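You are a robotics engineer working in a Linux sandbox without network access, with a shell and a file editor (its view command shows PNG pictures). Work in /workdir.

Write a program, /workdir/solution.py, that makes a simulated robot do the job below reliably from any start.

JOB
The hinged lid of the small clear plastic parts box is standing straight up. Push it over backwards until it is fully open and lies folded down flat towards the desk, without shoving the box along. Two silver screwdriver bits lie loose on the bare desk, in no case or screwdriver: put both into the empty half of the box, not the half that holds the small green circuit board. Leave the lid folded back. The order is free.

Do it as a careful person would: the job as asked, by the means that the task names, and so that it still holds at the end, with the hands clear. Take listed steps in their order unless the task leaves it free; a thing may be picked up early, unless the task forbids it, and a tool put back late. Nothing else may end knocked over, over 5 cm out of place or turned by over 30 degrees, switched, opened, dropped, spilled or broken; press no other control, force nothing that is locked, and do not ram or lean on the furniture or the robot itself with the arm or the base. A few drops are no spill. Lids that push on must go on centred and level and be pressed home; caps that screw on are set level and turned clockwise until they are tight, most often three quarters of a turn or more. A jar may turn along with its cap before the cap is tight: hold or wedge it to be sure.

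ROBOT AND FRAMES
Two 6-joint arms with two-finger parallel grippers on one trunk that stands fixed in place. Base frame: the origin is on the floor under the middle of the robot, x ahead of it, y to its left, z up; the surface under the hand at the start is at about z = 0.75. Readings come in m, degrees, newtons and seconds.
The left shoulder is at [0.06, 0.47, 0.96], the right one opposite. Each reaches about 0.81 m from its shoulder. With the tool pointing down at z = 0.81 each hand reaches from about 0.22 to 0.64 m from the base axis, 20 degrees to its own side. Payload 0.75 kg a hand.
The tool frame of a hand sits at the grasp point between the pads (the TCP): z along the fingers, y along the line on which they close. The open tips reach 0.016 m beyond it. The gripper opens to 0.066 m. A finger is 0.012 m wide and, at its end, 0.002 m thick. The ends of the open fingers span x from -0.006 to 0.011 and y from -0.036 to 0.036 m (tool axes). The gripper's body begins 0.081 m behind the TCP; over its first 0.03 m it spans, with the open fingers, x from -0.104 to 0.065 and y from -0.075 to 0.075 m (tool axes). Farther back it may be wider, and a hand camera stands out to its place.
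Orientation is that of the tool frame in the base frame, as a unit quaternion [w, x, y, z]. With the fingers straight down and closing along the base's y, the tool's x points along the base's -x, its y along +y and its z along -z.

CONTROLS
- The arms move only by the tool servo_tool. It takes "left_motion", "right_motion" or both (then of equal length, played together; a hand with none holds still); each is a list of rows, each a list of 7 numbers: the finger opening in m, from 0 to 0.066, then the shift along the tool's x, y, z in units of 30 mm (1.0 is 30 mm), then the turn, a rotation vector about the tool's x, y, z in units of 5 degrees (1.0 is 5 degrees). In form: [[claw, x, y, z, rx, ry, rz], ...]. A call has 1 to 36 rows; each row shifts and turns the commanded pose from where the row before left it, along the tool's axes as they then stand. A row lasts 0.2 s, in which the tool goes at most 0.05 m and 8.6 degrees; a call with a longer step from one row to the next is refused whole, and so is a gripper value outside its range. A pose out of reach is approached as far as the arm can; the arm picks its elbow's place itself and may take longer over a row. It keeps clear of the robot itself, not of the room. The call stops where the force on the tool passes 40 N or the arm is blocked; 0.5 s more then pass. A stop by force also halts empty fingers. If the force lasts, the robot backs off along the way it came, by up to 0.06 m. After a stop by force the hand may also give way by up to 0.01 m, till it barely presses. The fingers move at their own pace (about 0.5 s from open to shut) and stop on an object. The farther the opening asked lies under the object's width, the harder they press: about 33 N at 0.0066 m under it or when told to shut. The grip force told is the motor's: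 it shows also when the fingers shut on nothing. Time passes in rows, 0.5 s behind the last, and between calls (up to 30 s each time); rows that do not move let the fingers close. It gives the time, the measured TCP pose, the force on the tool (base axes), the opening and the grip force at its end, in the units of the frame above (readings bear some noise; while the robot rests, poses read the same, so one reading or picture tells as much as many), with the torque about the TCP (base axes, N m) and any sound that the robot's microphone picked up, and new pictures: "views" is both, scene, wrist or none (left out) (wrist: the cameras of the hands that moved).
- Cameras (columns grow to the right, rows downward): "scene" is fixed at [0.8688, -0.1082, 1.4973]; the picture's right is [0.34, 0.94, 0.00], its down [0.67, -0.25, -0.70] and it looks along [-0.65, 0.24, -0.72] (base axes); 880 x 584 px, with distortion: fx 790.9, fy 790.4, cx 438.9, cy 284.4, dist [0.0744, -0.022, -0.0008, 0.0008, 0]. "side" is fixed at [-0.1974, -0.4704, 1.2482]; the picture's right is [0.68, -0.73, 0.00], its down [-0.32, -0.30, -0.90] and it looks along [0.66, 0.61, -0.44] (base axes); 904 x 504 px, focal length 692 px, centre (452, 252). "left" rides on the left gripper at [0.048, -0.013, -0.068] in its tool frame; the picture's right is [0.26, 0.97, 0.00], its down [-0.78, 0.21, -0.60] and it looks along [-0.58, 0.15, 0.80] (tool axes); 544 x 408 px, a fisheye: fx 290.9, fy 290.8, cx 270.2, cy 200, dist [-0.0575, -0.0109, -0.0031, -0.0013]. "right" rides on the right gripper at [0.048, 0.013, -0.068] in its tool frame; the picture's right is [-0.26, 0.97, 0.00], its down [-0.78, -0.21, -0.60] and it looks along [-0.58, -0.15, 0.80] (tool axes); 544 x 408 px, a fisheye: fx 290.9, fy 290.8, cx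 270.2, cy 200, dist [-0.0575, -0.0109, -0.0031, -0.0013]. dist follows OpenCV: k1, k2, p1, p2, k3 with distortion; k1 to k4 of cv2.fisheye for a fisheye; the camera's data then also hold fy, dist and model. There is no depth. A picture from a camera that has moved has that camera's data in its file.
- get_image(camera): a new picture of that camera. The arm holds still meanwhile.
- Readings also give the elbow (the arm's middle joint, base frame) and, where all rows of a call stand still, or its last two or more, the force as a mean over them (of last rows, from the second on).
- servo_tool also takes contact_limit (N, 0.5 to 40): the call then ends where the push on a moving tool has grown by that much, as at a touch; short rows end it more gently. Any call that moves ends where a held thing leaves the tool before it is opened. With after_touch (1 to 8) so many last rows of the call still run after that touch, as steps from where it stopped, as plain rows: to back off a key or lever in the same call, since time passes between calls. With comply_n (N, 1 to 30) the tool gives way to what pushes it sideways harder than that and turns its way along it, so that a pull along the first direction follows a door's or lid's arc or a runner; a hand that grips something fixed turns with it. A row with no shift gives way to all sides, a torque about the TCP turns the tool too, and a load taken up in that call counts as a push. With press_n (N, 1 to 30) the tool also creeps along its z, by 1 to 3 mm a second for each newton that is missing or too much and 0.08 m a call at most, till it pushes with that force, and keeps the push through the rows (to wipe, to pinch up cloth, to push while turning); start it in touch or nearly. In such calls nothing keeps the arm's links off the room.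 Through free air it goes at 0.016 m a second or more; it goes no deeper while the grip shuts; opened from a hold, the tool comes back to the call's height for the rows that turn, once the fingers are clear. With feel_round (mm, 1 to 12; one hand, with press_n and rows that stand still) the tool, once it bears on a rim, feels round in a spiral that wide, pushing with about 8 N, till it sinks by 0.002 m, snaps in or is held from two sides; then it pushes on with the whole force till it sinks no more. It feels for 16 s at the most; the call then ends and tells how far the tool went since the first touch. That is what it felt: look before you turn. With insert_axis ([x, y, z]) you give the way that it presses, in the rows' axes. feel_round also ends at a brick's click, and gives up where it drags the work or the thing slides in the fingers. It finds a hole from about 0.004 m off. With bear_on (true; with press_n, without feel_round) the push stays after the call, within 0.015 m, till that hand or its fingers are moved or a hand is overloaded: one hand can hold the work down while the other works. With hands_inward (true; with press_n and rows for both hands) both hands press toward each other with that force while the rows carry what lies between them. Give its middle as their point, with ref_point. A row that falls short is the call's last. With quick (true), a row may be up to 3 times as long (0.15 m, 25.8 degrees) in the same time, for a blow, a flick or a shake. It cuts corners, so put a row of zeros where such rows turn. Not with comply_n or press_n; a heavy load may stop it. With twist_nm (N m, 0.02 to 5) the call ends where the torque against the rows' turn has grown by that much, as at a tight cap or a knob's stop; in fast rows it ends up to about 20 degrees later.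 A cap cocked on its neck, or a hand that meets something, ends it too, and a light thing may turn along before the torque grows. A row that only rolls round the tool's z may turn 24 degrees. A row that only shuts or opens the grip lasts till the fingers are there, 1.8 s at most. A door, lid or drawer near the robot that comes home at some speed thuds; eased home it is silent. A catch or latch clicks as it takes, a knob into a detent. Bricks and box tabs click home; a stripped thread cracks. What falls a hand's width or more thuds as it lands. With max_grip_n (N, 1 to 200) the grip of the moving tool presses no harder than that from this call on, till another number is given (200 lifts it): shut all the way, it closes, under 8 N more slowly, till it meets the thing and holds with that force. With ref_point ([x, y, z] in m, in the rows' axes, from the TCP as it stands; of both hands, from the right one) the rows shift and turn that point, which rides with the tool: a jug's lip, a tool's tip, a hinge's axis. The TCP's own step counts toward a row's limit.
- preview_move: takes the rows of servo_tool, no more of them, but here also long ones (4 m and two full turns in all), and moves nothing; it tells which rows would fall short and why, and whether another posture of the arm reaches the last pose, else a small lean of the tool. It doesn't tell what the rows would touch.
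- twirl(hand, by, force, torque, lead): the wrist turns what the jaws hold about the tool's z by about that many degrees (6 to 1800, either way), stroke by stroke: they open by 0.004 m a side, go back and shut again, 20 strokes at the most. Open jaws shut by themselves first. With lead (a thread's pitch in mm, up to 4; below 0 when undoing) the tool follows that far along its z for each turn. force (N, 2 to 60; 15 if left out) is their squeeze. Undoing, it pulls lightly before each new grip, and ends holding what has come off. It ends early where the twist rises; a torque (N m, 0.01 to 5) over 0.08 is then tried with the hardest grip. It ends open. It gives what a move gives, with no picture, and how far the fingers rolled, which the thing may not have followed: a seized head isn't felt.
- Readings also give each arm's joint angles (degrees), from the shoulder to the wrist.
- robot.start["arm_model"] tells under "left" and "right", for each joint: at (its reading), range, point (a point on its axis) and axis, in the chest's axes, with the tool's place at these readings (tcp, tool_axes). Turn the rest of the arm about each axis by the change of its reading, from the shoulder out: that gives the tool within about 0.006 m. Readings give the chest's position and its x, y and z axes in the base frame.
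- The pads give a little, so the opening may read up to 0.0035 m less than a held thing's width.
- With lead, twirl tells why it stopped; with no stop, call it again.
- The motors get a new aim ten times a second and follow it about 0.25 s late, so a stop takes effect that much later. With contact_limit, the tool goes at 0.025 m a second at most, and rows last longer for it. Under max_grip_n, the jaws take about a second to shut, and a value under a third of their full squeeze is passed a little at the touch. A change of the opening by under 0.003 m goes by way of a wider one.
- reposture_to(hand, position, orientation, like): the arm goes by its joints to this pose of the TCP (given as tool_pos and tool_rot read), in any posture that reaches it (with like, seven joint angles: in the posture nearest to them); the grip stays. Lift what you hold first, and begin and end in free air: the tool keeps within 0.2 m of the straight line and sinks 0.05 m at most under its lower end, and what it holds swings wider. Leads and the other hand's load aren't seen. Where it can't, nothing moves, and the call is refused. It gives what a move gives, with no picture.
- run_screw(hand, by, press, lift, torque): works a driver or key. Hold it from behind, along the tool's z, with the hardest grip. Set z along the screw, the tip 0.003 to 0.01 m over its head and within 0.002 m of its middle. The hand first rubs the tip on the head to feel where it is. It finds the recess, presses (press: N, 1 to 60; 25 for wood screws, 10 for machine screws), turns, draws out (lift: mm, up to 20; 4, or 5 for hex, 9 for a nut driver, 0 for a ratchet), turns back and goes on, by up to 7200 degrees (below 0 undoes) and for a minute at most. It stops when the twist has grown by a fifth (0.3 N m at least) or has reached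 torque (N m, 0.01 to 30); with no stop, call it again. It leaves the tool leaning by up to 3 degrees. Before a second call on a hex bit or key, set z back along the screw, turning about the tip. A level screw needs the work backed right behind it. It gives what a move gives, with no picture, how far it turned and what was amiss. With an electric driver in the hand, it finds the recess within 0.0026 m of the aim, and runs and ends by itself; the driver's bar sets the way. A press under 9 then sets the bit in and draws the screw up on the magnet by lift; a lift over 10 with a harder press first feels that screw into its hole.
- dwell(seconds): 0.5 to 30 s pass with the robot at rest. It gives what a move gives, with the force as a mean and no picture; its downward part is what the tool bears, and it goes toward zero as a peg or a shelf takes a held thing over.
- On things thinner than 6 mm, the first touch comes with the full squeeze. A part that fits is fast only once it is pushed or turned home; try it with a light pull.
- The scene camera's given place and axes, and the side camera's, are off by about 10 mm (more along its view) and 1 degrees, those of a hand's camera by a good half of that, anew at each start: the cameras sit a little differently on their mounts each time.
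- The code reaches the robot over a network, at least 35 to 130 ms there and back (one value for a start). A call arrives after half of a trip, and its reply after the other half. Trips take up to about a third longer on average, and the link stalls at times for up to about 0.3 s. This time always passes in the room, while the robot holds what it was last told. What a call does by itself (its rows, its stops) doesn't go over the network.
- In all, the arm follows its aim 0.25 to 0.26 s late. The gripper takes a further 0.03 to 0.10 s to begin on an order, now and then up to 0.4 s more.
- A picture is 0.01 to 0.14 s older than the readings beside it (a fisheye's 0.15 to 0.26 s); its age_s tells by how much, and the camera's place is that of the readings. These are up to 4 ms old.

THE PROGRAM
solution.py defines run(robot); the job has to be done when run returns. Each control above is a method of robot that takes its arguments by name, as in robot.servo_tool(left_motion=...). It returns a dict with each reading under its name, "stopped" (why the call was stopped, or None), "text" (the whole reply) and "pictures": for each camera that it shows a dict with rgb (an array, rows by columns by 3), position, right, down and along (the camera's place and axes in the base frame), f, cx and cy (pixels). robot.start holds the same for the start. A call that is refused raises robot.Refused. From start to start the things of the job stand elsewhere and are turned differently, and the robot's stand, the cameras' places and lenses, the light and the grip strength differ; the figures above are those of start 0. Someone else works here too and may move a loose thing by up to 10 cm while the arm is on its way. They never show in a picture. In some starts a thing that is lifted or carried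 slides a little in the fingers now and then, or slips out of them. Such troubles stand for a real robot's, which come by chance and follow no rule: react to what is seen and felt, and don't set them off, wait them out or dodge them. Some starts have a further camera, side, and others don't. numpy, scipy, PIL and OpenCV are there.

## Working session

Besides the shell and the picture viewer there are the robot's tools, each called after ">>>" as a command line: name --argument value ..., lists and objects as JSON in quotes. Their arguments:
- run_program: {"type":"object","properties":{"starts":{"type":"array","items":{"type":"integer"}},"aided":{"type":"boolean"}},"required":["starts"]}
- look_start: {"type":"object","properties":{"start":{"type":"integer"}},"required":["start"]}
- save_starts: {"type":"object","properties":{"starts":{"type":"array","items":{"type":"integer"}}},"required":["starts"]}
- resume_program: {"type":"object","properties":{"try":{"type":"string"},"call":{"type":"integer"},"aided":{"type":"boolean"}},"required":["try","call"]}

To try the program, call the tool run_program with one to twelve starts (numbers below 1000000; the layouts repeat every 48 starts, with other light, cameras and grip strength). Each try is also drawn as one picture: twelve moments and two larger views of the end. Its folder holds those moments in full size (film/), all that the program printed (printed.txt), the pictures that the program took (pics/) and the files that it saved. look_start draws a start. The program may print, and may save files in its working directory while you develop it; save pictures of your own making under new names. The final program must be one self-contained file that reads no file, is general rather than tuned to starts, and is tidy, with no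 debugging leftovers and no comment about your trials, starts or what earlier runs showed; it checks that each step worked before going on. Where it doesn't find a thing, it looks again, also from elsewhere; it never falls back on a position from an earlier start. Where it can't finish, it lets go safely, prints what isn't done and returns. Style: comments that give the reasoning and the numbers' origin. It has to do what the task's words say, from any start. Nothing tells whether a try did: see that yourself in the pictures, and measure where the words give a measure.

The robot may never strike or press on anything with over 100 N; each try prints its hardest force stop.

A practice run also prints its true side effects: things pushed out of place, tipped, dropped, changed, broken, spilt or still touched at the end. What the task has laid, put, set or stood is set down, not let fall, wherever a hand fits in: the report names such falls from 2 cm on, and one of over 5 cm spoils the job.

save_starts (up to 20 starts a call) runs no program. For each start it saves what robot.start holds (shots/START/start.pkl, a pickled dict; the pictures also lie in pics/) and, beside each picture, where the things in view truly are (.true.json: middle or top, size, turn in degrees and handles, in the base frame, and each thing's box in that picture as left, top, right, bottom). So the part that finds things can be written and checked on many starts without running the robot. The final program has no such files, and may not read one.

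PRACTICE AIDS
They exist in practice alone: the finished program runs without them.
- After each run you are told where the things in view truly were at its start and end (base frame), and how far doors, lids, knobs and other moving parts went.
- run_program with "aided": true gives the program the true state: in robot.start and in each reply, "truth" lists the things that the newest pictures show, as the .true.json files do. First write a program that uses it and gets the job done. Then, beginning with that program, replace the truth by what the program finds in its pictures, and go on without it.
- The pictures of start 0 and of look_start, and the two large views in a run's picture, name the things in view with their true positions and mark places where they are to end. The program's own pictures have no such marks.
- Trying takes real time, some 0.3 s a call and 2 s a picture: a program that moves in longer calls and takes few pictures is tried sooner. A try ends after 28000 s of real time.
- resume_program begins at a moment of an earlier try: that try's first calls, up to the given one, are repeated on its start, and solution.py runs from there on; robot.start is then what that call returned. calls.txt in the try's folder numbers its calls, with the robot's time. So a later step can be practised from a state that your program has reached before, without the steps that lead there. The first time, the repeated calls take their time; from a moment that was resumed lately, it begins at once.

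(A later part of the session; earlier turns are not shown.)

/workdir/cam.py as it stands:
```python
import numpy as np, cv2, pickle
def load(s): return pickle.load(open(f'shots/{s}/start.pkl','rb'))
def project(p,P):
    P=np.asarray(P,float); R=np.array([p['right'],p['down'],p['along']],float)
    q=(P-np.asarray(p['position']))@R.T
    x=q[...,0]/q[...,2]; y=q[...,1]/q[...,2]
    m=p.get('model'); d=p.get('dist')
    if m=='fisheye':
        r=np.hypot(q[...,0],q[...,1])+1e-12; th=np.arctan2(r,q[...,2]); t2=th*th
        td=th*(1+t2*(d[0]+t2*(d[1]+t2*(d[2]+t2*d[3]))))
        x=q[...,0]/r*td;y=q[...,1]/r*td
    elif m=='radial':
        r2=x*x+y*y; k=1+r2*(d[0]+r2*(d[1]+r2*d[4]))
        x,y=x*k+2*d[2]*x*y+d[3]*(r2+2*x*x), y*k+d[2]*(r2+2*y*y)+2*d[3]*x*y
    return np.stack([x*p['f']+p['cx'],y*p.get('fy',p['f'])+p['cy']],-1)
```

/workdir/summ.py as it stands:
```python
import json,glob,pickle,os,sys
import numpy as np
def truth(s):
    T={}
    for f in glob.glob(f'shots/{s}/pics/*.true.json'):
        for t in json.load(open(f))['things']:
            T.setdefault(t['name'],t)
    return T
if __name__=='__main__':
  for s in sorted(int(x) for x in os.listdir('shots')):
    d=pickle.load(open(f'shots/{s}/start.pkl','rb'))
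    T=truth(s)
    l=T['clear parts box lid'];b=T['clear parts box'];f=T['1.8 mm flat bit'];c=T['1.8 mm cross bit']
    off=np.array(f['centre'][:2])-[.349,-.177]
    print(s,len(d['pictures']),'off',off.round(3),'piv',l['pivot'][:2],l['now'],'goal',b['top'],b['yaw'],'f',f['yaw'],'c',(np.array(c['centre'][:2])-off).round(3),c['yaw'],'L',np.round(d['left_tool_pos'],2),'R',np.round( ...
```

View /workdir/runs/004_start5/film.png

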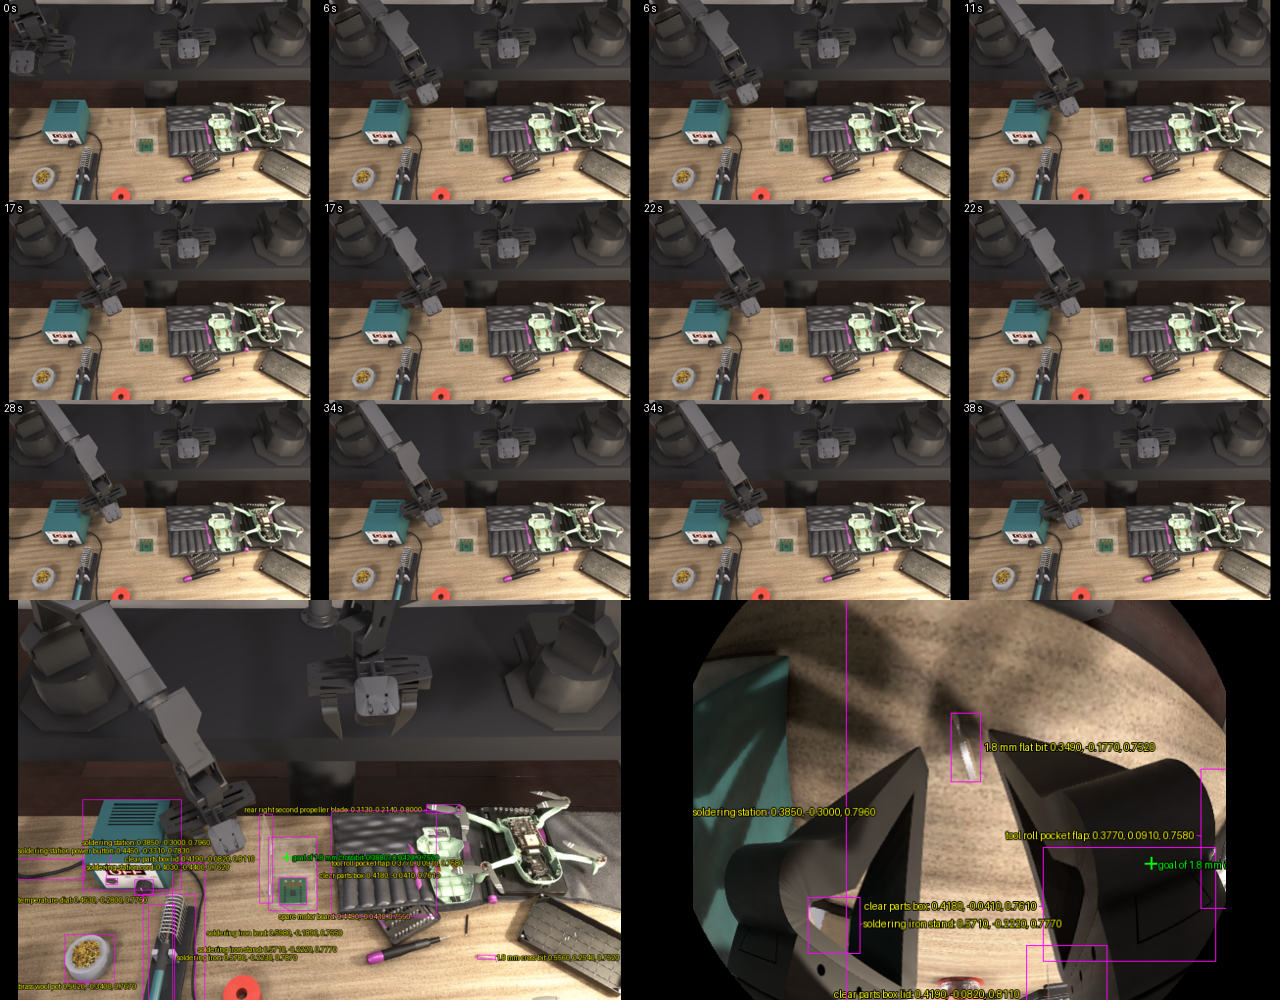

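```bash
cd /workdir; python3 -c "
import cv2,numpy as np
ims=[cv2.resize(cv2.imread(f'runs/004_start5/pics/{n}_right.png'),None,fx=1.5,fy=1.5,interpolation=cv2.INTER_CUBIC) for n in ('001','007','035','052')]
cv2.imwrite('tmp/a.png',np.vstack([np.hstack(ims[:2]),np.hstack(ims[2:])]))
"; cat runs/004_start5/pics/052_right.json
```

```text
{"position": [0.3036, -0.1872, 0.835], "right": [-0.2457, 0.9693, 0.0003], "down": [0.7679, 0.1945, 0.6103], "along": [0.5916, 0.1502, -0.7921], "f": 290.9, "cx": 270.2, "cy": 200.0, "fy": 290.8, "dist": [-0.0575, -0.0109, -0.0031, -0.0013], "model": "fisheye", "age_s": 0.191}
```

View /workdir/tmp/a.png

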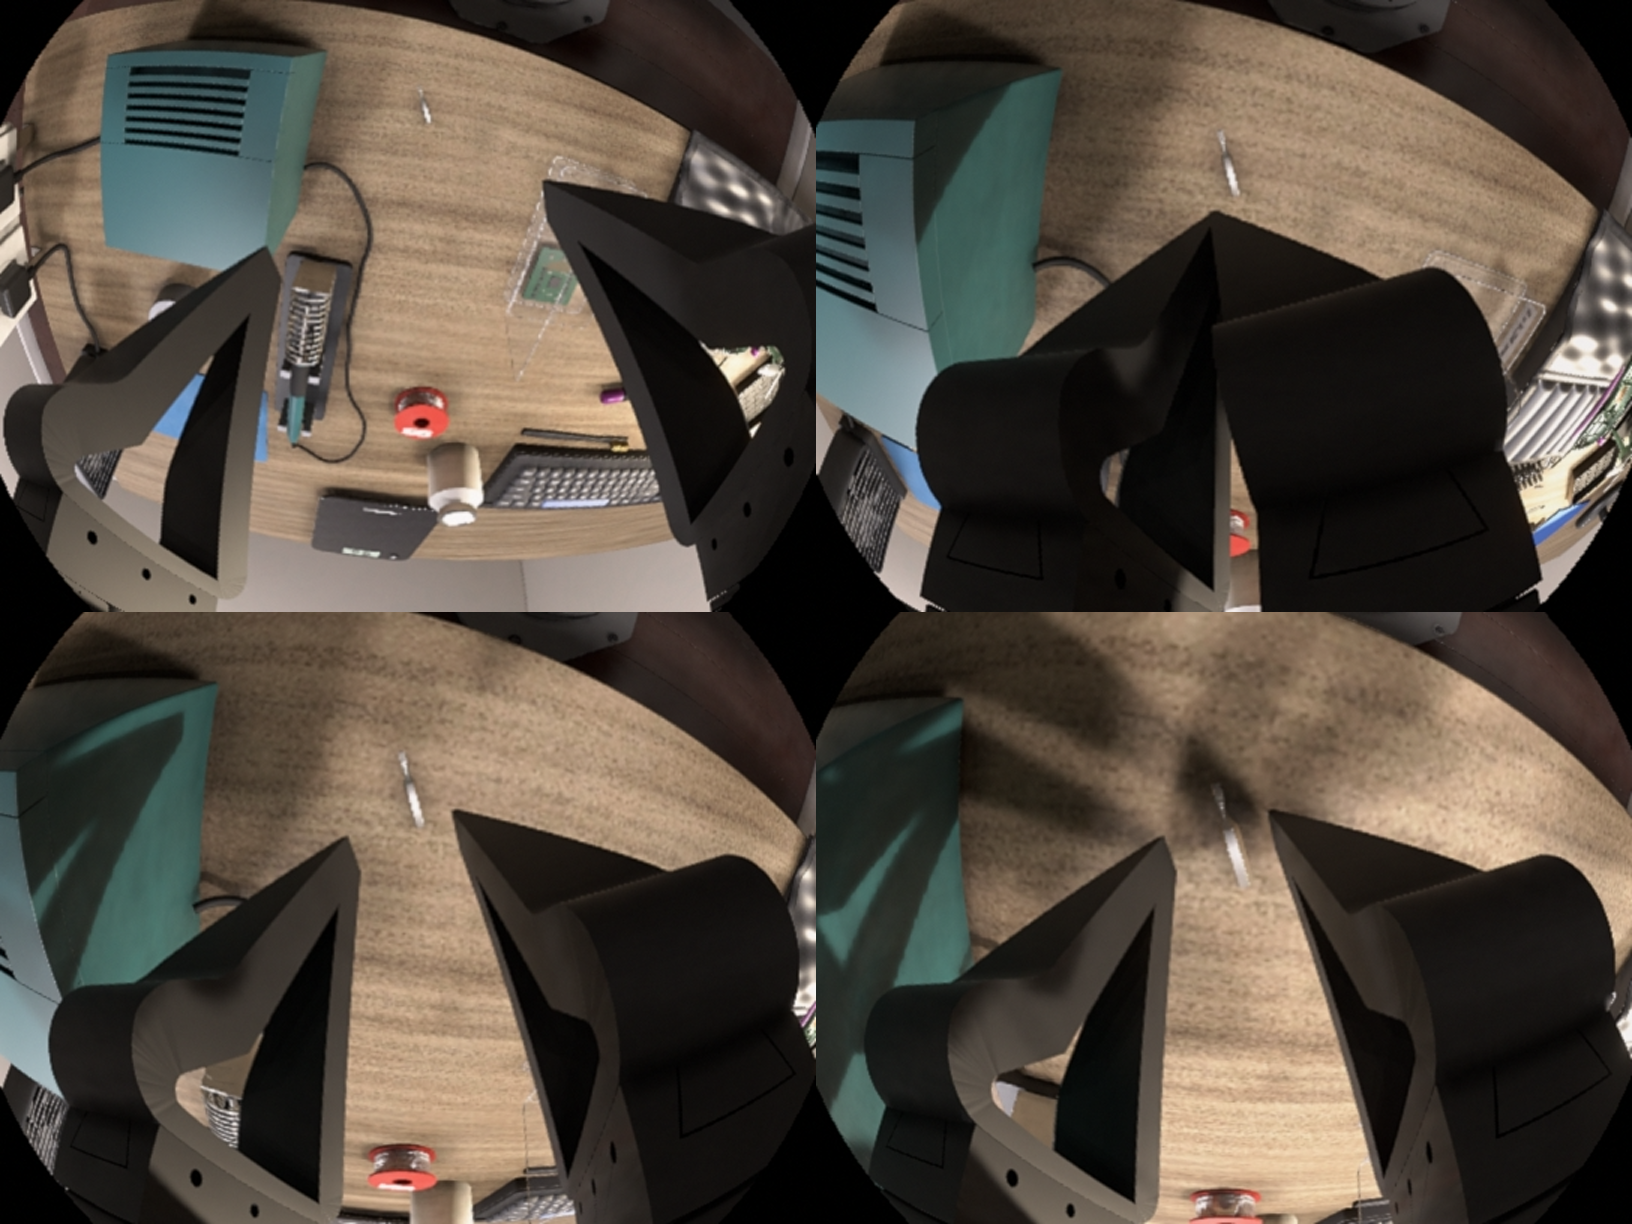

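```bash
cd /workdir; cat > err.py <<'E'
from cam import *
import json
from scipy.optimize import least_squares
from scipy.spatial.transform import Rotation as Rot
for cam in ('scene','side','left','right'):
  E=[]
  for s in range(60):
    d=load(s);p=d['pictures'][cam]
    T=[t for t in json.load(open(f'shots/{s}/pics/000_{cam}.true.json'))['things'] if 'box' in t and 'centre' in t]
    T=[t for t in T if max(t['box'][2]-t['box'][0],t['box'][3]-t['box'][1])<32 and min(t['box'][:2])>1]
    if not T: continue
    P=np.array([t['centre'] for t in T]);uv=np.array([[(t['box'][0]+t['box'][2])/2,(t['box'][1]+t['box'][3])/2] for t in T])
    e=(uv-project(p,P)); e=np.median(e,0)
    E.append(e)
  E=np.array(E); print(cam,len(E),'mean',E.mean(0).round(1),'sd',E.std(0).round(1),'max',np.abs(E).max(0).round(1))
  if cam in('left','right'): print(E.round(0).astype(int).tolist())
E
python3 err.py; python3 -c "
from cam import *
for s in (0,1,2,3,4,5):
    d=load(s)
    for c in ('left','right'):
        p=d['pictures'][c]; print(s,c,p['f'],p['cx'],p['cy'],p['dist'],p['rgb'].shape,p['rgb'].mean((0,1)).round())
"
```

```text
scene 60 mean [-0.4 -2.8] sd [11.4  9.5] max [35.7 28. ]
side 60 mean [ 0.1 -0.5] sd [5.3 5.4] max [14.2 13.4]
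left 57 mean [-0.9  0.1] sd [ 8.8 10.1] max [20.6 27.1]
[[-11, 10], [-18, -27], [0, -17], [1, 10], [6, -13], [3, -5], [10, 5], [3, 15], [12, -1], [-4, 3], [-3, -3], [14, 9], [1, 6], [-10, 7], [8, -5], [-2, -3], [0, 9], [16, 1], [-11, -1], [2, 2], [-8, -3], [14, 19], [-6, -11], [-7, 7], [-13, -15], [-21, -10], [-4, 9], [-10, -7], [-15, -13], [3, 9], [-3, 8], [1, -1], [0, 9], [1, 14], [-7, -4], [5, 14], [10, 3], [15, -16], [8, 2], [-16, 0], [3, -3], [7, 8], [-8, -20], [-5, -6], [6, 5], [5, 9], [-13, 6], [-13, -13], [-10, -8], [-3, 6], [1, -13], [1, -10], [16, 13], [-1, 19], [0, 2], [-3, -4], [-1, -3]]
right 59 mean [-1.9  0.9] sd [8.8 9.6] max [21.8 20.9]
[[-14, -13], [-7, -5], [2, 3], [-6, -3], [-6, 8], [-1, 7], [-3, 6], [10, 7], [-19, -5], [1, -10], [7, 8], [-6, -5], [-6, -1], [6, 10], [-8, -6], [-5, 4], [-5, 5], [5, 12], [-8, 14], [-1, 21], [13, 8], [-11, -2], [-6, 12], [-18, -2], [11, 9], [-5, 9], [1, 5], [-9, 3], [-7, -18], [11, -4], [4, 15], [11, -3], [4, 6], [15, -8], [-7, 14], [1, -9], [-6, -11], [-9, 1], [14, 16], [-11, 0], [-3, -4], [-2, -2], [-4, -20], [-2, -11], [-1, 8], [22, -3], [5, -1], [-1, -20], [-21, -15], [-6, -3], [-9, -7], [-7, 5], [-2, 10], [-1, 2], [4, 20], [-20, -2], [1, -5], [12, 15], [-5, -11]]
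0 left 290.9 270.2 200.0 [-0.0575 -0.0109 -0.0031 -0.0013] (408, 544, 3) [93. 87. 78.]
0 right 290.9 270.2 200.0 [-0.0575 -0.0109 -0.0031 -0.0013] (408, 544, 3) [92. 83. 74.]
1 left 290.9 270.2 200.0 [-0.0575 -0.0109 -0.0031 -0.0013] (408, 544, 3) [96. 92. 84.]
1 right 290.9 270.2 200.0 [-0.0575 -0.0109 -0.0031 -0.0013] (408, 544, 3) [86. 80. 72.]
2 left 290.9 270.2 200.0 [-0.0575 -0.0109 -0.0031 -0.0013] (408, 544, 3) [117. 108.  94.]
2 right 290.9 270.2 200.0 [-0.0575 -0.0109 -0.0031 -0.0013] (408, 544, 3) [104.  96.  84.]
3 left 290.9 270.2 200.0 [-0.0575 -0.0109 -0.0031 -0.0013] (408, 544, 3) [129. 117. 104.]
3 right 290.9 270.2 200.0 [-0.0575 -0.0109 -0.0031 -0.0013] (408, 544, 3) [123. 108.  98.]
4 left 290.9 270.2 200.0 [-0.0575 -0.0109 -0.0031 -0.0013] (408, 544, 3) [95. 88. 77.]
4 right 290.9 270.2 200.0 [-0.0575 -0.0109 -0.0031 -0.0013] (408, 544, 3) [110. 102.  89.]
5 left 290.9 270.2 200.0 [-0.0575 -0.0109 -0.0031 -0.0013] (408, 544, 3) [117. 106.  94.]
5 right 290.9 270.2 200.0 [-0.0575 -0.0109 -0.0031 -0.0013] (408, 544, 3) [91. 83. 76.]
```

```bash
cd /workdir; cat > lay.py <<'E'
from summ import truth
import numpy as np
L=np.array([.06,.47]);R=np.array([.06,-.47])
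for s in range(48):
    T=truth(s);l=T['clear parts box lid'];b=T['clear parts box'];f=np.array(T['1.8 mm flat bit']['centre'][:2])
    y=np.radians(b['yaw']);u=np.array([np.cos(y),np.sin(y)]);v=np.array([-u[1],u[0]])
    piv=np.array(l['pivot'][:2]);g=np.array(b['top'][:2])
    e=piv+v*0.06
    print(s,'goal in hinge frame',((g-piv)@u*1000).round(),((g-piv)@v*1000).round(),'bit',((f-piv)@u*1000).round(),((f-piv)@v*1000).round(),'goal L %.3f R %.3f'%(np.linalg.norm(g-L),np.linalg.norm(g-R)),'lid end L %.3f R %.3f'%(np.linalg.norm(e-L),np.linalg.norm(e-R)), 'back dir %.0f'%np.degrees(np.arctan2(v[1],v[0])),'desk', (g-f+[.349,-.177]).round(3))
E
python3 lay.py
```

```text
0 goal in hinge frame 30.0 -40.0 bit -3.0 126.0 goal L 0.544 R 0.523 lid end L 0.647 R 0.458 back dir -89 desk [ 0.313 -0.012]
1 goal in hinge frame 30.0 -38.0 bit 45.0 30.0 goal L 0.652 R 0.471 lid end L 0.754 R 0.427 back dir -88 desk [ 0.362 -0.108]
2 goal in hinge frame 30.0 -38.0 bit 78.0 69.0 goal L 0.583 R 0.477 lid end L 0.683 R 0.452 back dir -68 desk [ 0.354 -0.06 ]
3 goal in hinge frame 29.0 -38.0 bit -146.0 67.0 goal L 0.631 R 0.615 lid end L 0.589 R 0.536 back dir 175 desk [ 0.469 -0.011]
4 goal in hinge frame 30.0 -38.0 bit -86.0 51.0 goal L 0.592 R 0.439 lid end L 0.669 R 0.338 back dir -131 desk [ 0.32  -0.034]
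5 goal in hinge frame 30.0 -38.0 bit 73.0 95.0 goal L 0.608 R 0.539 lid end L 0.708 R 0.490 back dir -88 desk [ 0.388 -0.042]
6 goal in hinge frame 30.0 -38.0 bit -156.0 -33.0 goal L 0.593 R 0.634 lid end L 0.510 R 0.602 back dir 147 desk [ 0.454 -0.023]
7 goal in hinge frame 30.0 -39.0 bit 5.0 -120.0 goal L 0.632 R 0.461 lid end L 0.533 R 0.538 back dir 83 desk [ 0.384 -0.099]
8 goal in hinge frame 30.0 -38.0 bit -43.0 92.0 goal L 0.653 R 0.527 lid end L 0.722 R 0.436 back dir -125 desk [ 0.363 -0.029]
9 goal in hinge frame 30.0 -38.0 bit 19.0 58.0 goal L 0.561 R 0.506 lid end L 0.656 R 0.424 back dir -104 desk [ 0.362 -0.081]
10 goal in hinge frame 29.0 -38.0 bit 49.0 70.0 goal L 0.648 R 0.442 lid end L 0.748 R 0.428 back dir -69 desk [ 0.329 -0.069]
11 goal in hinge frame 30.0 -38.0 bit -88.0 34.0 goal L 0.633 R 0.566 lid end L 0.640 R 0.467 back dir -162 desk [ 0.381 -0.043]
12 goal in hinge frame 30.0 -38.0 bit 97.0 -127.0 goal L 0.604 R 0.557 lid end L 0.600 R 0.659 back dir 25 desk [ 0.401 -0.079]
13 goal in hinge frame 30.0 -38.0 bit 45.0 -171.0 goal L 0.609 R 0.532 lid end L 0.530 R 0.620 back dir 69 desk [ 0.382 -0.047]
14 goal in hinge frame 30.0 -38.0 bit -40.0 -129.0 goal L 0.651 R 0.548 lid end L 0.549 R 0.572 back dir 112 desk [ 0.38  -0.066]
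15 goal in hinge frame 30.0 -38.0 bit -42.0 -165.0 goal L 0.588 R 0.591 lid end L 0.492 R 0.654 back dir 92 desk [ 0.416 -0.048]
16 goal in hinge frame 30.0 -38.0 bit 80.0 112.0 goal L 0.597 R 0.556 lid end L 0.697 R 0.506 back dir -88 desk [ 0.394 -0.025]
17 goal in hinge frame 31.0 -38.0 bit -129.0 -24.0 goal L 0.540 R 0.591 lid end L 0.542 R 0.502 back dir -166 desk [ 0.324 -0.019]
18 goal in hinge frame 31.0 -38.0 bit 66.0 -151.0 goal L 0.611 R 0.494 lid end L 0.555 R 0.595 back dir 48 desk [ 0.398 -0.069]
19 goal in hinge frame 30.0 -38.0 bit -7.0 -165.0 goal L 0.607 R 0.508 lid end L 0.514 R 0.587 back dir 80 desk [ 0.408 -0.059]
20 goal in hinge frame 30.0 -37.0 bit 119.0 -5.0 goal L 0.644 R 0.499 lid end L 0.728 R 0.538 back dir -40 desk [ 0.381 -0.088]
21 goal in hinge frame 30.0 -38.0 bit 106.0 64.0 goal L 0.561 R 0.559 lid end L 0.661 R 0.550 back dir -60 desk [ 0.364 -0.051]
22 goal in hinge frame 30.0 -38.0 bit 108.0 -51.0 goal L 0.613 R 0.524 lid end L 0.667 R 0.597 back dir -13 desk [ 0.379 -0.104]
23 goal in hinge frame 29.0 -39.0 bit -122.0 -21.0 goal L 0.566 R 0.521 lid end L 0.576 R 0.434 back dir -167 desk [ 0.332 -0.026]
24 goal in hinge frame 30.0 -38.0 bit 95.0 89.0 goal L 0.656 R 0.505 lid end L 0.757 R 0.474 back dir -82 desk [ 0.396 -0.043]
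25 goal in hinge frame 29.0 -39.0 bit 96.0 -156.0 goal L 0.636 R 0.544 lid end L 0.672 R 0.634 back dir 1 desk [ 0.465 -0.108]
26 goal in hinge frame 30.0 -38.0 bit -47.0 -148.0 goal L 0.687 R 0.545 lid end L 0.604 R 0.619 back dir 74 desk [ 0.453 -0.093]
27 goal in hinge frame 30.0 -39.0 bit 44.0 -172.0 goal L 0.581 R 0.578 lid end L 0.516 R 0.673 back dir 62 desk [ 0.399 -0.052]
28 goal in hinge frame 30.0 -38.0 bit -7.0 -166.0 goal L 0.622 R 0.456 lid end L 0.520 R 0.517 back dir 97 desk [ 0.37  -0.045]
29 goal in hinge frame 29.0 -39.0 bit -79.0 -153.0 goal L 0.735 R 0.572 lid end L 0.640 R 0.619 back dir 90 desk [ 0.457 -0.063]
30 goal in hinge frame 29.0 -38.0 bit 30.0 -217.0 goal L 0.755 R 0.554 lid end L 0.745 R 0.655 back dir 29 desk [ 0.505 -0.09 ]
31 goal in hinge frame 30.0 -38.0 bit -29.0 87.0 goal L 0.532 R 0.549 lid end L 0.623 R 0.463 back dir -106 desk [ 0.327 -0.04 ]
32 goal in hinge frame 30.0 -38.0 bit -137.0 -22.0 goal L 0.686 R 0.542 lid end L 0.611 R 0.498 back dir 148 desk [ 0.451 -0.044]
33 goal in hinge frame 29.0 -38.0 bit -133.0 -154.0 goal L 0.676 R 0.641 lid end L 0.592 R 0.700 back dir 85 desk [ 0.521 -0.075]
34 goal in hinge frame 29.0 -39.0 bit -78.0 -163.0 goal L 0.651 R 0.603 lid end L 0.550 R 0.641 back dir 103 desk [ 0.425 -0.032]
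35 goal in hinge frame 30.0 -37.0 bit 140.0 -60.0 goal L 0.662 R 0.550 lid end L 0.715 R 0.632 back dir -10 desk [ 0.39  -0.072]
36 goal in hinge frame 30.0 -38.0 bit -18.0 90.0 goal L 0.670 R 0.524 lid end L 0.744 R 0.438 back dir -121 desk [ 0.374 -0.043]
37 goal in hinge frame 30.0 -38.0 bit 72.0 41.0 goal L 0.684 R 0.429 lid end L 0.785 R 0.379 back dir -94 desk [ 0.397 -0.101]
38 goal in hinge frame 30.0 -38.0 bit -43.0 -117.0 goal L 0.729 R 0.485 lid end L 0.634 R 0.544 back dir 83 desk [ 0.431 -0.107]
39 goal in hinge frame 29.0 -39.0 bit -91.0 116.0 goal L 0.638 R 0.606 lid end L 0.631 R 0.508 back dir -165 desk [ 0.467 -0.021]
40 goal in hinge frame 30.0 -38.0 bit -4.0 58.0 goal L 0.555 R 0.509 lid end L 0.642 R 0.415 back dir -115 desk [ 0.359 -0.076]
41 goal in hinge frame 29.0 -38.0 bit -59.0 -205.0 goal L 0.546 R 0.607 lid end L 0.454 R 0.679 back dir 88 desk [ 0.443 -0.013]
42 goal in hinge frame 30.0 -38.0 bit -6.0 -199.0 goal L 0.594 R 0.613 lid end L 0.523 R 0.699 back dir 70 desk [ 0.438 -0.038]
43 goal in hinge frame 30.0 -38.0 bit -38.0 73.0 goal L 0.580 R 0.490 lid end L 0.674 R 0.407 back dir -106 desk [ 0.315 -0.051]
44 goal in hinge frame 30.0 -38.0 bit 107.0 73.0 goal L 0.613 R 0.534 lid end L 0.715 R 0.513 back dir -72 desk [ 0.388 -0.048]
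45 goal in hinge frame 30.0 -38.0 bit -46.0 76.0 goal L 0.642 R 0.487 lid end L 0.730 R 0.408 back dir -111 desk [ 0.319 -0.043]
46 goal in hinge frame 30.0 -38.0 bit -35.0 -150.0 goal L 0.645 R 0.562 lid end L 0.543 R 0.601 back dir 103 desk [ 0.387 -0.053]
47 goal in hinge frame 30.0 -38.0 bit 146.0 -66.0 goal L 0.644 R 0.566 lid end L 0.730 R 0.614 back dir -36 desk [ 0.44 -0.1 ]
```

```bash
cd /workdir; cat > lib0.py <<'E'
import numpy as np, pickle, os, sys
from scipy.spatial.transform import Rotation as Rot
DOWN=np.diag([-1.,1,-1])
SH={'left':np.array([.06,.47,.96]),'right':np.array([.06,-.47,.96])}
def ori(yaw,lean=(0,0)):
    return Rot.from_rotvec([lean[1],-lean[0],0],degrees=True).as_matrix()@Rot.from_euler('z',yaw,degrees=True).as_matrix()@DOWN
def reach_ori(h,p,yaw,lim=.585):
    d=(np.array(p)-SH[h])[:2]; d/=np.linalg.norm(d)
    for t in range(0,60):
        R=ori(yaw,d*t)
        if np.linalg.norm(np.array(p)-0.2*R[:,2]-SH[h])<lim: return R
    return R
def rows(p0,R0,p1,R1,op,step=0.025,ast=7):
    rv=Rot.from_matrix(R0.T@R1).as_rotvec()
    n=int(max(1,np.ceil(np.linalg.norm(p1-p0)/step),np.ceil(np.degrees(np.linalg.norm(rv))/ast)))
    out=[];R=R0
    for i in range(n):
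        out.append([op,*(R.T@(p1-p0)/n/0.03),*(np.degrees(rv)/n/5)])
        R=R@Rot.from_rotvec(rv/n).as_matrix()
    return [[float(x) for x in r] for r in out]
class X:
    def __init__(s,robot):
        s.robot=robot;s.r=robot.start;s.log=[robot.start];s.T={}
        s.upd(s.r)
    def upd(s,r):
        for t in r.get('truth',[]): s.T[t['name']]=t
    def pose(s,h):
        q=s.r[h+'_tool_rot']; return np.array(s.r[h+'_tool_pos'],float), Rot.from_quat([q[1],q[2],q[3],q[0]]).as_matrix()
    def go(s,h,p,R,op,views=None,step=.025,**k):
        p=np.array(p,float)
        p0,R0=s.pose(h)
        rw=rows(p0,R0,p,R,op,step)
        while rw:
            kw={h+'_motion':rw[:36]}; rw=rw[36:]
            if views and not rw: kw['views']=views
            s.r=r=s.robot.servo_tool(**kw,**k); s.upd(r)
        p1,R1=s.pose(h)
        print(h,'t',r['time_s'],'p',p1,'err',((p1-p)*1000).round(1),np.degrees(Rot.from_matrix(R1@R.T).as_rotvec()).round(1),'F',r[h+'_force'],r[h+'_gripper_width'],r['stopped'])
        s.log.append(r)
    def pic(s,c):
        r=s.robot.get_image(camera=c); s.upd(r); s.log.append({**s.r,**r}); return r['pictures'][c]
    def save(s): pickle.dump(s.log,open('log.pkl','wb'))
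E
cat > solution.py <<'E'
import sys; sys.path.insert(0,'/workdir')
from lib0 import *
def run(robot):
    x=X(robot); h='right'
    sc=robot.start['pictures']['scene']
    p=np.array([.55,-.1,1.0]); d=p-sc['position']; d/=np.linalg.norm(d)
    y=np.cross([0,0,1.],-d); y/=np.linalg.norm(y); z=np.cross(d,y)
    if z[2]>0: z=-z
    R=np.array([np.cross(y,z),y,z]).T
    print(R)
    x.go(h,p,R,.024); x.pic('scene')
    x.go(h,p,R@Rot.from_euler('z',90,degrees=True).as_matrix(),.024); x.pic('scene')
    x.go(h,p,R@Rot.from_euler('z',-90,degrees=True).as_matrix()@Rot.from_euler('z',90,degrees=True).as_matrix(),.024)
    l=x.T['clear parts box lid']; piv=np.array(l['pivot']); a=np.radians(x.T['clear parts box']['yaw'])
    u=np.array([np.cos(a),np.sin(a),0]);v=np.array([-u[1],u[0],0]);Z=np.array([0,0,1.])
    R=ori(0)
    x.go(h,piv-v*.03+Z*.15,R,0.,'wrist')
    x.go(h,piv-v*.02+Z*(.06+.016),R,0.,'wrist')
    for ang in (90,100,110,120,130,140,150,160,170,175):
        t=np.radians(ang)
        x.go(h,piv+.06*(-v*np.cos(t)+Z*np.sin(t))+Z*.016,R,0.,step=.004)
        x.pic('scene'); print(ang,x.T['clear parts box lid'],x.T['clear parts box'])
    p,_=x.pose(h)
    x.go(h,p+Z*.1,R,0.,'both');print(x.T['clear parts box lid'],x.T['clear parts box'])
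    x.go(h,[.5,-.1,.85],R,0.)
    x.go(h,[.5,-.1,.75],R,0.,contact_limit=6)
    print(x.r['text'])
    x.save()
E
```

```text
(no output)
```

>>> run_program --starts '[5]' --aided true

```text
start 5: the program ran to its end; ended at 33 s after 30 calls; force stops 0; side effects: none; picture: runs/005_start5/film.png
truly, at the start (base frame, m): clear parts box lid middle [0.419, -0.082, 0.811], turned to 94.8 degrees (shut 0.0, open 170.0); 1.8 mm flat bit middle [0.349, -0.177, 0.752], turned -60.0 degrees; clear parts box top [0.388, -0.042, 0.752], turned -178.0 degrees; 1.8 mm cross bit middle [0.556, 0.254, 0.752], turned 174.0 degrees; soldering station middle [0.385, -0.3, 0.796], turned 90.0 degrees; rear right second propeller blade middle [0.313, 0.214, 0.8], turned to -0.0 degrees (shut 0.0, open 360.0); tool roll pocket flap middle [0.377, 0.091, 0.758], turned to -0.0 degrees (shut 150.0, open 0.0); soldering station power button middle [0.445, -0.331, 0.783], slid to -0.0 (shut 0.0, open 0.002); temperature dial middle [0.453, -0.28, 0.775], turned to -0.0 degrees (shut -60.0, open 60.0); pry tool middle [0.411, 0.162, 0.771], turned -90.0 degrees; front right second propeller blade middle [0.446, 0.232, 0.821], turned to -0.0 degrees (shut 0.0, open 360.0); rear right first propeller blade middle [0.339, 0.248, 0.8], turned to 0.0 degrees (shut 0.0, open 360.0); rear right motor middle [0.312, 0.247, 0.794], turned to 0.0 degrees (shut 0.0, open 360.0); small bit case middle [0.458, 0.12, 0.757], turned -61.0 degrees; battery door middle [0.341, 0.207, 0.76], turned to -0.0 degrees (shut 75.0, open 0.0); clear parts box middle [0.418, -0.041, 0.761], turned -178.0 degrees
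truly, at the end (base frame, m): clear parts box lid middle [0.417, -0.121, 0.78], turned to 170.0 degrees (shut 0.0, open 170.0); 1.8 mm flat bit middle [0.349, -0.177, 0.752], turned -60.0 degrees; clear parts box top [0.39, -0.044, 0.752], turned 177.0 degrees; 1.8 mm cross bit middle [0.556, 0.254, 0.752], turned 174.0 degrees; spare motor board middle [0.451, -0.048, 0.755], turned -92.0 degrees; clear parts box middle [0.42, -0.046, 0.761], turned 177.0 degrees; solder spool middle [0.62, -0.105, 0.762], turned -90.0 degrees; soldering iron lead middle [0.598, -0.189, 0.755]; soldering iron middle [0.578, -0.223, 0.787], turned -90.0 degrees; soldering iron stand middle [0.571, -0.222, 0.777], turned -90.0 degrees; temperature dial middle [0.453, -0.28, 0.775], turned to -0.0 degrees (shut -60.0, open 60.0); alcohol dispenser middle [0.7, -0.045, 0.792], turned 90.0 degrees; 4 mm cross bit middle [0.505, 0.103, 0.765], turned -61.0 degrees; 3.2 mm hex bit middle [0.493, 0.104, 0.765], turned -61.0 degrees; 3.9 mm flat bit middle [0.502, 0.109, 0.765], turned -61.0 degrees; 3.7 mm flat bit middle [0.499, 0.114, 0.765], turned -61.0 degrees
truly, parts that move: clear parts box lid turns from 0 (shut) to 170 (open) degrees: 94.8 at the start, 94.8 to 170 on the way, 170 at the end; rear right second propeller blade turns from 0 (shut) to 360 (open) degrees: -0 at the start, -0 to -0 on the way, -0 at the end; tool roll pocket flap turns from 150 (shut) to 0 (open) degrees: -0 at the start, -0 to -0 on the way, -0 at the end; soldering station power button slides from 0 (shut) to 2 (open) mm: -0 at the start, -0 to -0 on the way, -0 at the end; temperature dial turns from -60 (shut) to 60 (open) degrees: -0 at the start, -0 to -0 on the way, -0 at the end; front right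 second propeller blade turns from 0 (shut) to 360 (open) degrees: -0 at the start, -0 to -0 on the way, -0 at the end; rear right first propeller blade turns from 0 (shut) to 360 (open) degrees: 0 at the start, 0 to 0 on the way, 0 at the end; rear right motor turns from 0 (shut) to 360 (open) degrees: 0 at the start, 0 to 0 on the way, 0 at the end
t': [0.419, -0.079, 0.773], 'now': 160.3, 'shut_open': [0.0, 170.0]} {'name': 'clear parts box', 'centre': [0.418, -0.041, 0.761], 'size': [0.126, 0.074, 0.022], 'yaw': -178.0, 'tilt': 0, 'foot_top_z': [0.75, 0.772]}
right t 28.8 p [ 0.421  -0.1397  0.7934] err [-0.1 -1.  -0.8] [ 0.1  0.  -0.1] F [-0.9, -0.7, 4.8] 0.0001 None
175 {'name': 'clear parts box lid', 'centre': [0.42, -0.12, 0.775], 'handles': [[0.421, -0.159, 0.777]], 'moves': 'turns', 'axis': [1.0, 0.03, 0.0], 'pivot': [0.419, -0.081, 0.773], 'now': 170.0, 'shut_open': [0.0, 170.0]} {'name': 'clear parts box', 'centre': [0.418, -0.042, 0.765], 'size': [0.126, 0.074, 0.022], 'yaw': -178.0, 'tilt': 7, 'foot_top_z': [0.75, 0.781]}
right t 30.3 p [ 0.4164 -0.144   0.8701] err [ -4.6  -4.3 -23.3] [-1.8  2.1 -0.1] F [-2.4, -2.5, -9.4] 0.0001 None
{'name': 'clear parts box lid', 'centre': [0.417, -0.121, 0.78], 'handles': [[0.415, -0.16, 0.787]], 'moves': 'turns', 'axis': [1.0, -0.04, 0.0], 'pivot': [0.418, -0.084, 0.773], 'now': 169.9, 'shut_open': [0.0, 170.0]} {'name': 'clear parts box', 'centre': [0.42, -0.046, 0.761], 'size': [0.126, 0.074, 0.022], 'yaw': 177.0, 'tilt': 0, 'foot_top_z': [0.75, 0.772]}
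right t 31.7 p [ 0.5001 -0.0961  0.8729] err [ 0.1  3.9 22.9] [ 1.1 -1.3  0. ] F [-25.0, -19.6, -2.9] 0.0001 None
right t 33.0 p [ 0.5013 -0.0953  0.8696] err [  1.3   4.7 119.6] [ 1.1 -1.3  0. ] F [-6.2, -4.5, -2.8] 0.0001 stopped in row 1 (right hand): the force on the tool changed by as much as was asked; the commanded pose now lies on the row's line, as far along as the tool got
time_s: 33.0
left_tool_pos: [0.3454, 0.0769, 1.0257]
left_tool_rot: [-0.003, 0.001, 1.0, 0.007]
left_force: [0.1, 1.0, -0.4]
left_torque: [-0.03, 0.0, -0.04]
left_gripper_width: 0.0659
left_grasp_force: 0.0
left_joint angles: [54.1, 27.2, 0.0, 57.9, -0.1, 95.9, 53.9]
left_elbow: [0.1713, 0.3161, 1.2004]
right_tool_pos: [0.5013, -0.0953, 0.8696]
right_tool_rot: [0.011, 0.0, 1.0, 0.01]
right_force: [-6.2, -4.5, -2.8]
right_torque: [0.22, -0.39, 0.03]
right_gripper_width: 0.0001
right_grasp_force: 24.2
right_joint angles: [40.3, 52.4, 0.0, 42.7, 0.1, 83.2, 40.2]
right_elbow: [0.2684, -0.2923, 1.0955]
right joints allow a turn about the tool's z of: [130.0, -210.0]
chest position: [0.0, 0.0001, 0.9599]
chest axes: [[1.0, 0.0, 0.0], [0.0, 1.0, 0.0], [0.0, 0.0, 1.0]]
stopped in row 1 (right hand): the force on the tool changed by as much as was asked; the commanded pose now lies on the row's line, as far along as the tool got
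```

```bash
cd /workdir; python3 - <<'E'
import re,ast
for l in open('runs/005_start5/printed.txt'):
    m=re.match(r"(\d+) (\{.*?\}) (\{.*\})",l)
    if m:
        a=ast.literal_eval(m[2]);b=ast.literal_eval(m[3]);print('   ',m[1],a['now'],b.get('centre'),b['yaw'],b.get('tilt'))
    elif l.startswith('right t'): print(l[:150].rstrip())
E
ls runs/005_start5/pics | grep png | head -8
python3 -c "
import cv2,numpy as np,glob
f=sorted(glob.glob('runs/005_start5/pics/*_scene.png'))[1:3]
ims=[(255*(cv2.imread(n)/255.)**0.6).astype(np.uint8) for n in f]
cv2.imwrite('tmp/a.png',np.hstack(ims))
"
```

```text
right t 2.8 p [ 0.5496 -0.1044  0.9984] err [-0.4 -4.4 -1.6] [-0.5  0.1 -0.6] F [-11.5, -12.2, 1.5] 0.0236 None
right t 6.2 p [ 0.5502 -0.098   1.0038] err [0.2 2.  3.8] [ 0.4 -0.1  0.3] F [-9.7, -11.1, 1.3] 0.0236 None
right t 9.5 p [ 0.5517 -0.0979  1.0035] err [1.7 2.1 3.5] [ 0.8 -0.4 -0.2] F [-2.0, -0.2, 4.4] 0.0236 None
right t 12.0 p [ 0.417  -0.0521  0.9208] err [-1.  -3.1 -2.2] [-0.9 -0.3  0.7] F [-18.1, -21.6, -4.5] 0.0001 None
right t 13.2 p [ 0.4166 -0.0548  0.8533] err [-1.7  4.2  4.3] [ 0.3  0.1 -0.1] F [3.0, 5.8, 5.4] 0.0001 None
right t 15.2 p [ 0.417  -0.0832  0.8245] err [ -2.   -4.2 -24.5] [-1.4  1.8 -0.1] F [18.2, 21.1, -3.7] 0.0001 None
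    90 110.0 [0.418, -0.041, 0.761] -178.0 0
right t 17.3 p [ 0.4192 -0.0892  0.8483] err [-0.2  0.2  0.2] [-0.2  0.1 -0.1] F [18.0, 19.3, -3.5] 0.0001 None
    100 110.0 [0.418, -0.041, 0.761] -178.0 0
right t 18.6 p [ 0.4189 -0.0976  0.8465] err [-0.8  1.9  1.1] [-0.2 -0.1 -0.2] F [17.4, 20.0, -4.5] 0.0001 None
    110 113.5 [0.418, -0.041, 0.761] -178.0 0
right t 20.1 p [ 0.4205 -0.1097  0.8411] err [ 0.5 -0.7  0.1] [0.2 0.  0.3] F [17.5, 19.1, -4.0] 0.0001 None
    120 125.0 [0.418, -0.041, 0.761] -178.0 0
right t 21.4 p [ 0.4205 -0.1176  0.8358] err [ 0.2 -0.1  0.8] [0.3 0.  0.2] F [17.5, 17.7, -3.0] 0.0001 None
    130 133.4 [0.418, -0.041, 0.761] -178.0 0
right t 22.6 p [ 0.4206 -0.1238  0.8296] err [-0.   1.1  2. ] [ 0.1 -0.1  0. ] F [15.9, 17.0, -2.4] 0.0001 None
    140 141.5 [0.418, -0.041, 0.761] -178.0 0
right t 24.1 p [ 0.4215 -0.1312  0.8201] err [ 0.7 -0.3  1.1] [ 0.2 -0.2 -0.1] F [13.8, 14.1, -3.1] 0.0001 None
    150 152.2 [0.418, -0.041, 0.761] -178.0 0
right t 25.4 p [ 0.4211 -0.1341  0.815 ] err [0.1 1.2 5.5] [ 0.2 -0.3  0. ] F [11.5, 11.5, -0.4] 0.0001 None
    160 157.4 [0.418, -0.041, 0.761] -178.0 0
right t 27.1 p [ 0.4252 -0.1349  0.8118] err [ 4.1  3.2 12.4] [ 1.  -1.3 -0.1] F [2.7, 4.4, 6.3] 0.0001 None
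    170 160.3 [0.418, -0.041, 0.761] -178.0 0
right t 28.8 p [ 0.421  -0.1397  0.7934] err [-0.1 -1.  -0.8] [ 0.1  0.  -0.1] F [-0.9, -0.7, 4.8] 0.0001 None
    175 170.0 [0.418, -0.042, 0.765] -178.0 7
right t 30.3 p [ 0.4164 -0.144   0.8701] err [ -4.6  -4.3 -23.3] [-1.8  2.1 -0.1] F [-2.4, -2.5, -9.4] 0.0001 None
right t 31.7 p [ 0.5001 -0.0961  0.8729] err [ 0.1  3.9 22.9] [ 1.1 -1.3  0. ] F [-25.0, -19.6, -2.9] 0.0001 None
right t 33.0 p [ 0.5013 -0.0953  0.8696] err [  1.3   4.7 119.6] [ 1.1 -1.3  0. ] F [-6.2, -4.5, -2.8] 0.0001 stopped in row 1 (right hand): the force
000_left.png
000_right.png
000_scene.png
000_side.png
002_scene.png
004_scene.png
006_right.png
008_right.png
```

View /workdir/tmp/a.png

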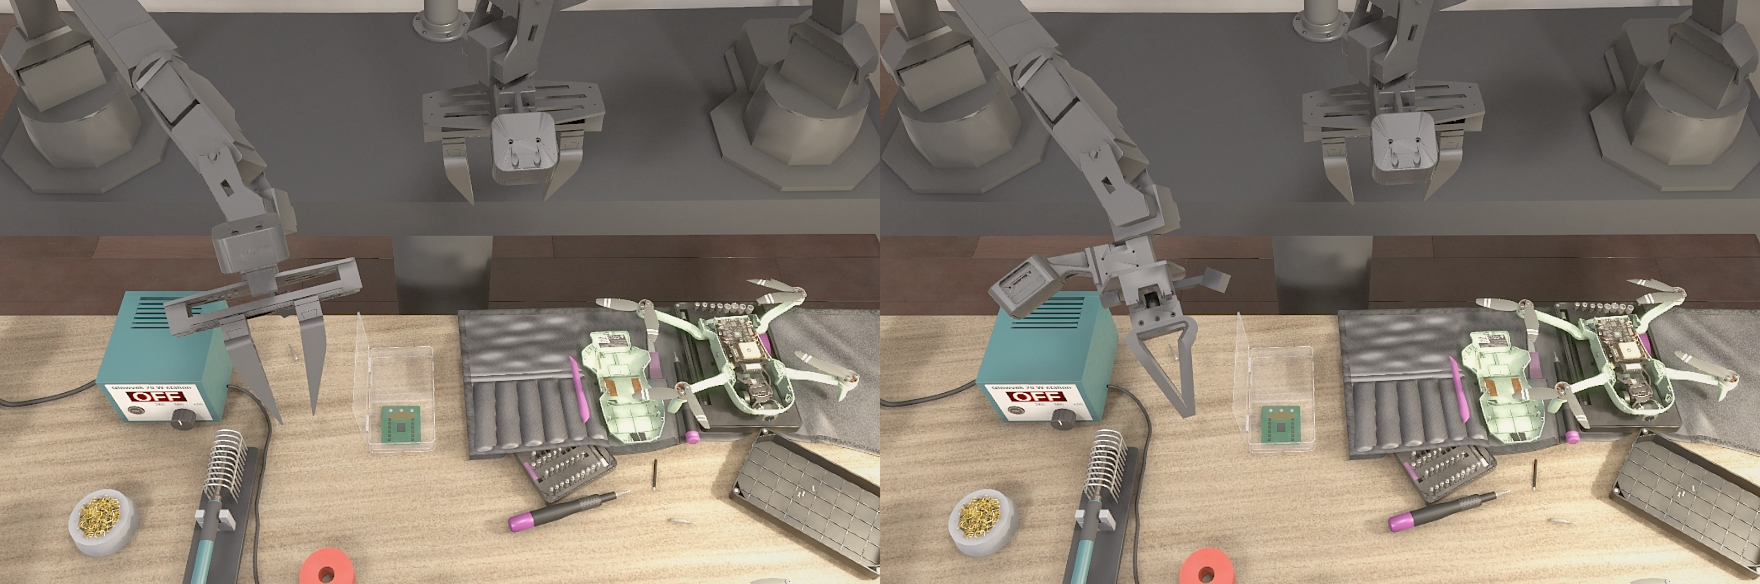

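```bash
cd /workdir; cat > g.py <<'E'
import pickle,numpy as np,cv2
from cam import project
from scipy.spatial.transform import Rotation as Rot
L=pickle.load(open('runs/005_start5/log.pkl','rb'))
out=[]
for r,ax in ((L[2],1),(L[4],0)):
    q=r['right_tool_rot'];R=Rot.from_quat([q[1],q[2],q[3],q[0]]).as_matrix();p=np.array(r['right_tool_pos'])
    a,z=np.meshgrid(np.arange(-130,130,1/3)/1e3,np.arange(-170,40,1/3)/1e3)
    P=p+a[...,None]*R[:,ax]+z[...,None]*R[:,2]
    uv=project(r['pictures']['scene'],P).astype(np.float32)
    im=cv2.remap(r['pictures']['scene']['rgb'][:,:,::-1],uv[...,0],uv[...,1],cv2.INTER_CUBIC)
    im=(255*(im/255.)**.6).astype(np.uint8)
    for k in range(-120,130,20):
        cv2.line(im,((k+130)*3,0),((k+130)*3,700),(0,0,255) if k==0 else (255,200,0),1);cv2.putText(im,str(k),((k+130)*3,12),0,.4,(0,255,255))
    for k in range(-160,40,20):
        cv2.line(im,(0,(k+170)*3),(800,(k+170)*3),(0,0,255) if k==0 else (255,200,0),1);cv2.putText(im,str(k),(0,(k+170)*3),0,.4,(0,255,255))
    out.append(im)
cv2.imwrite('tmp/a.png',np.hstack(out))
E
python3 g.py
```

```text
(no output)
```

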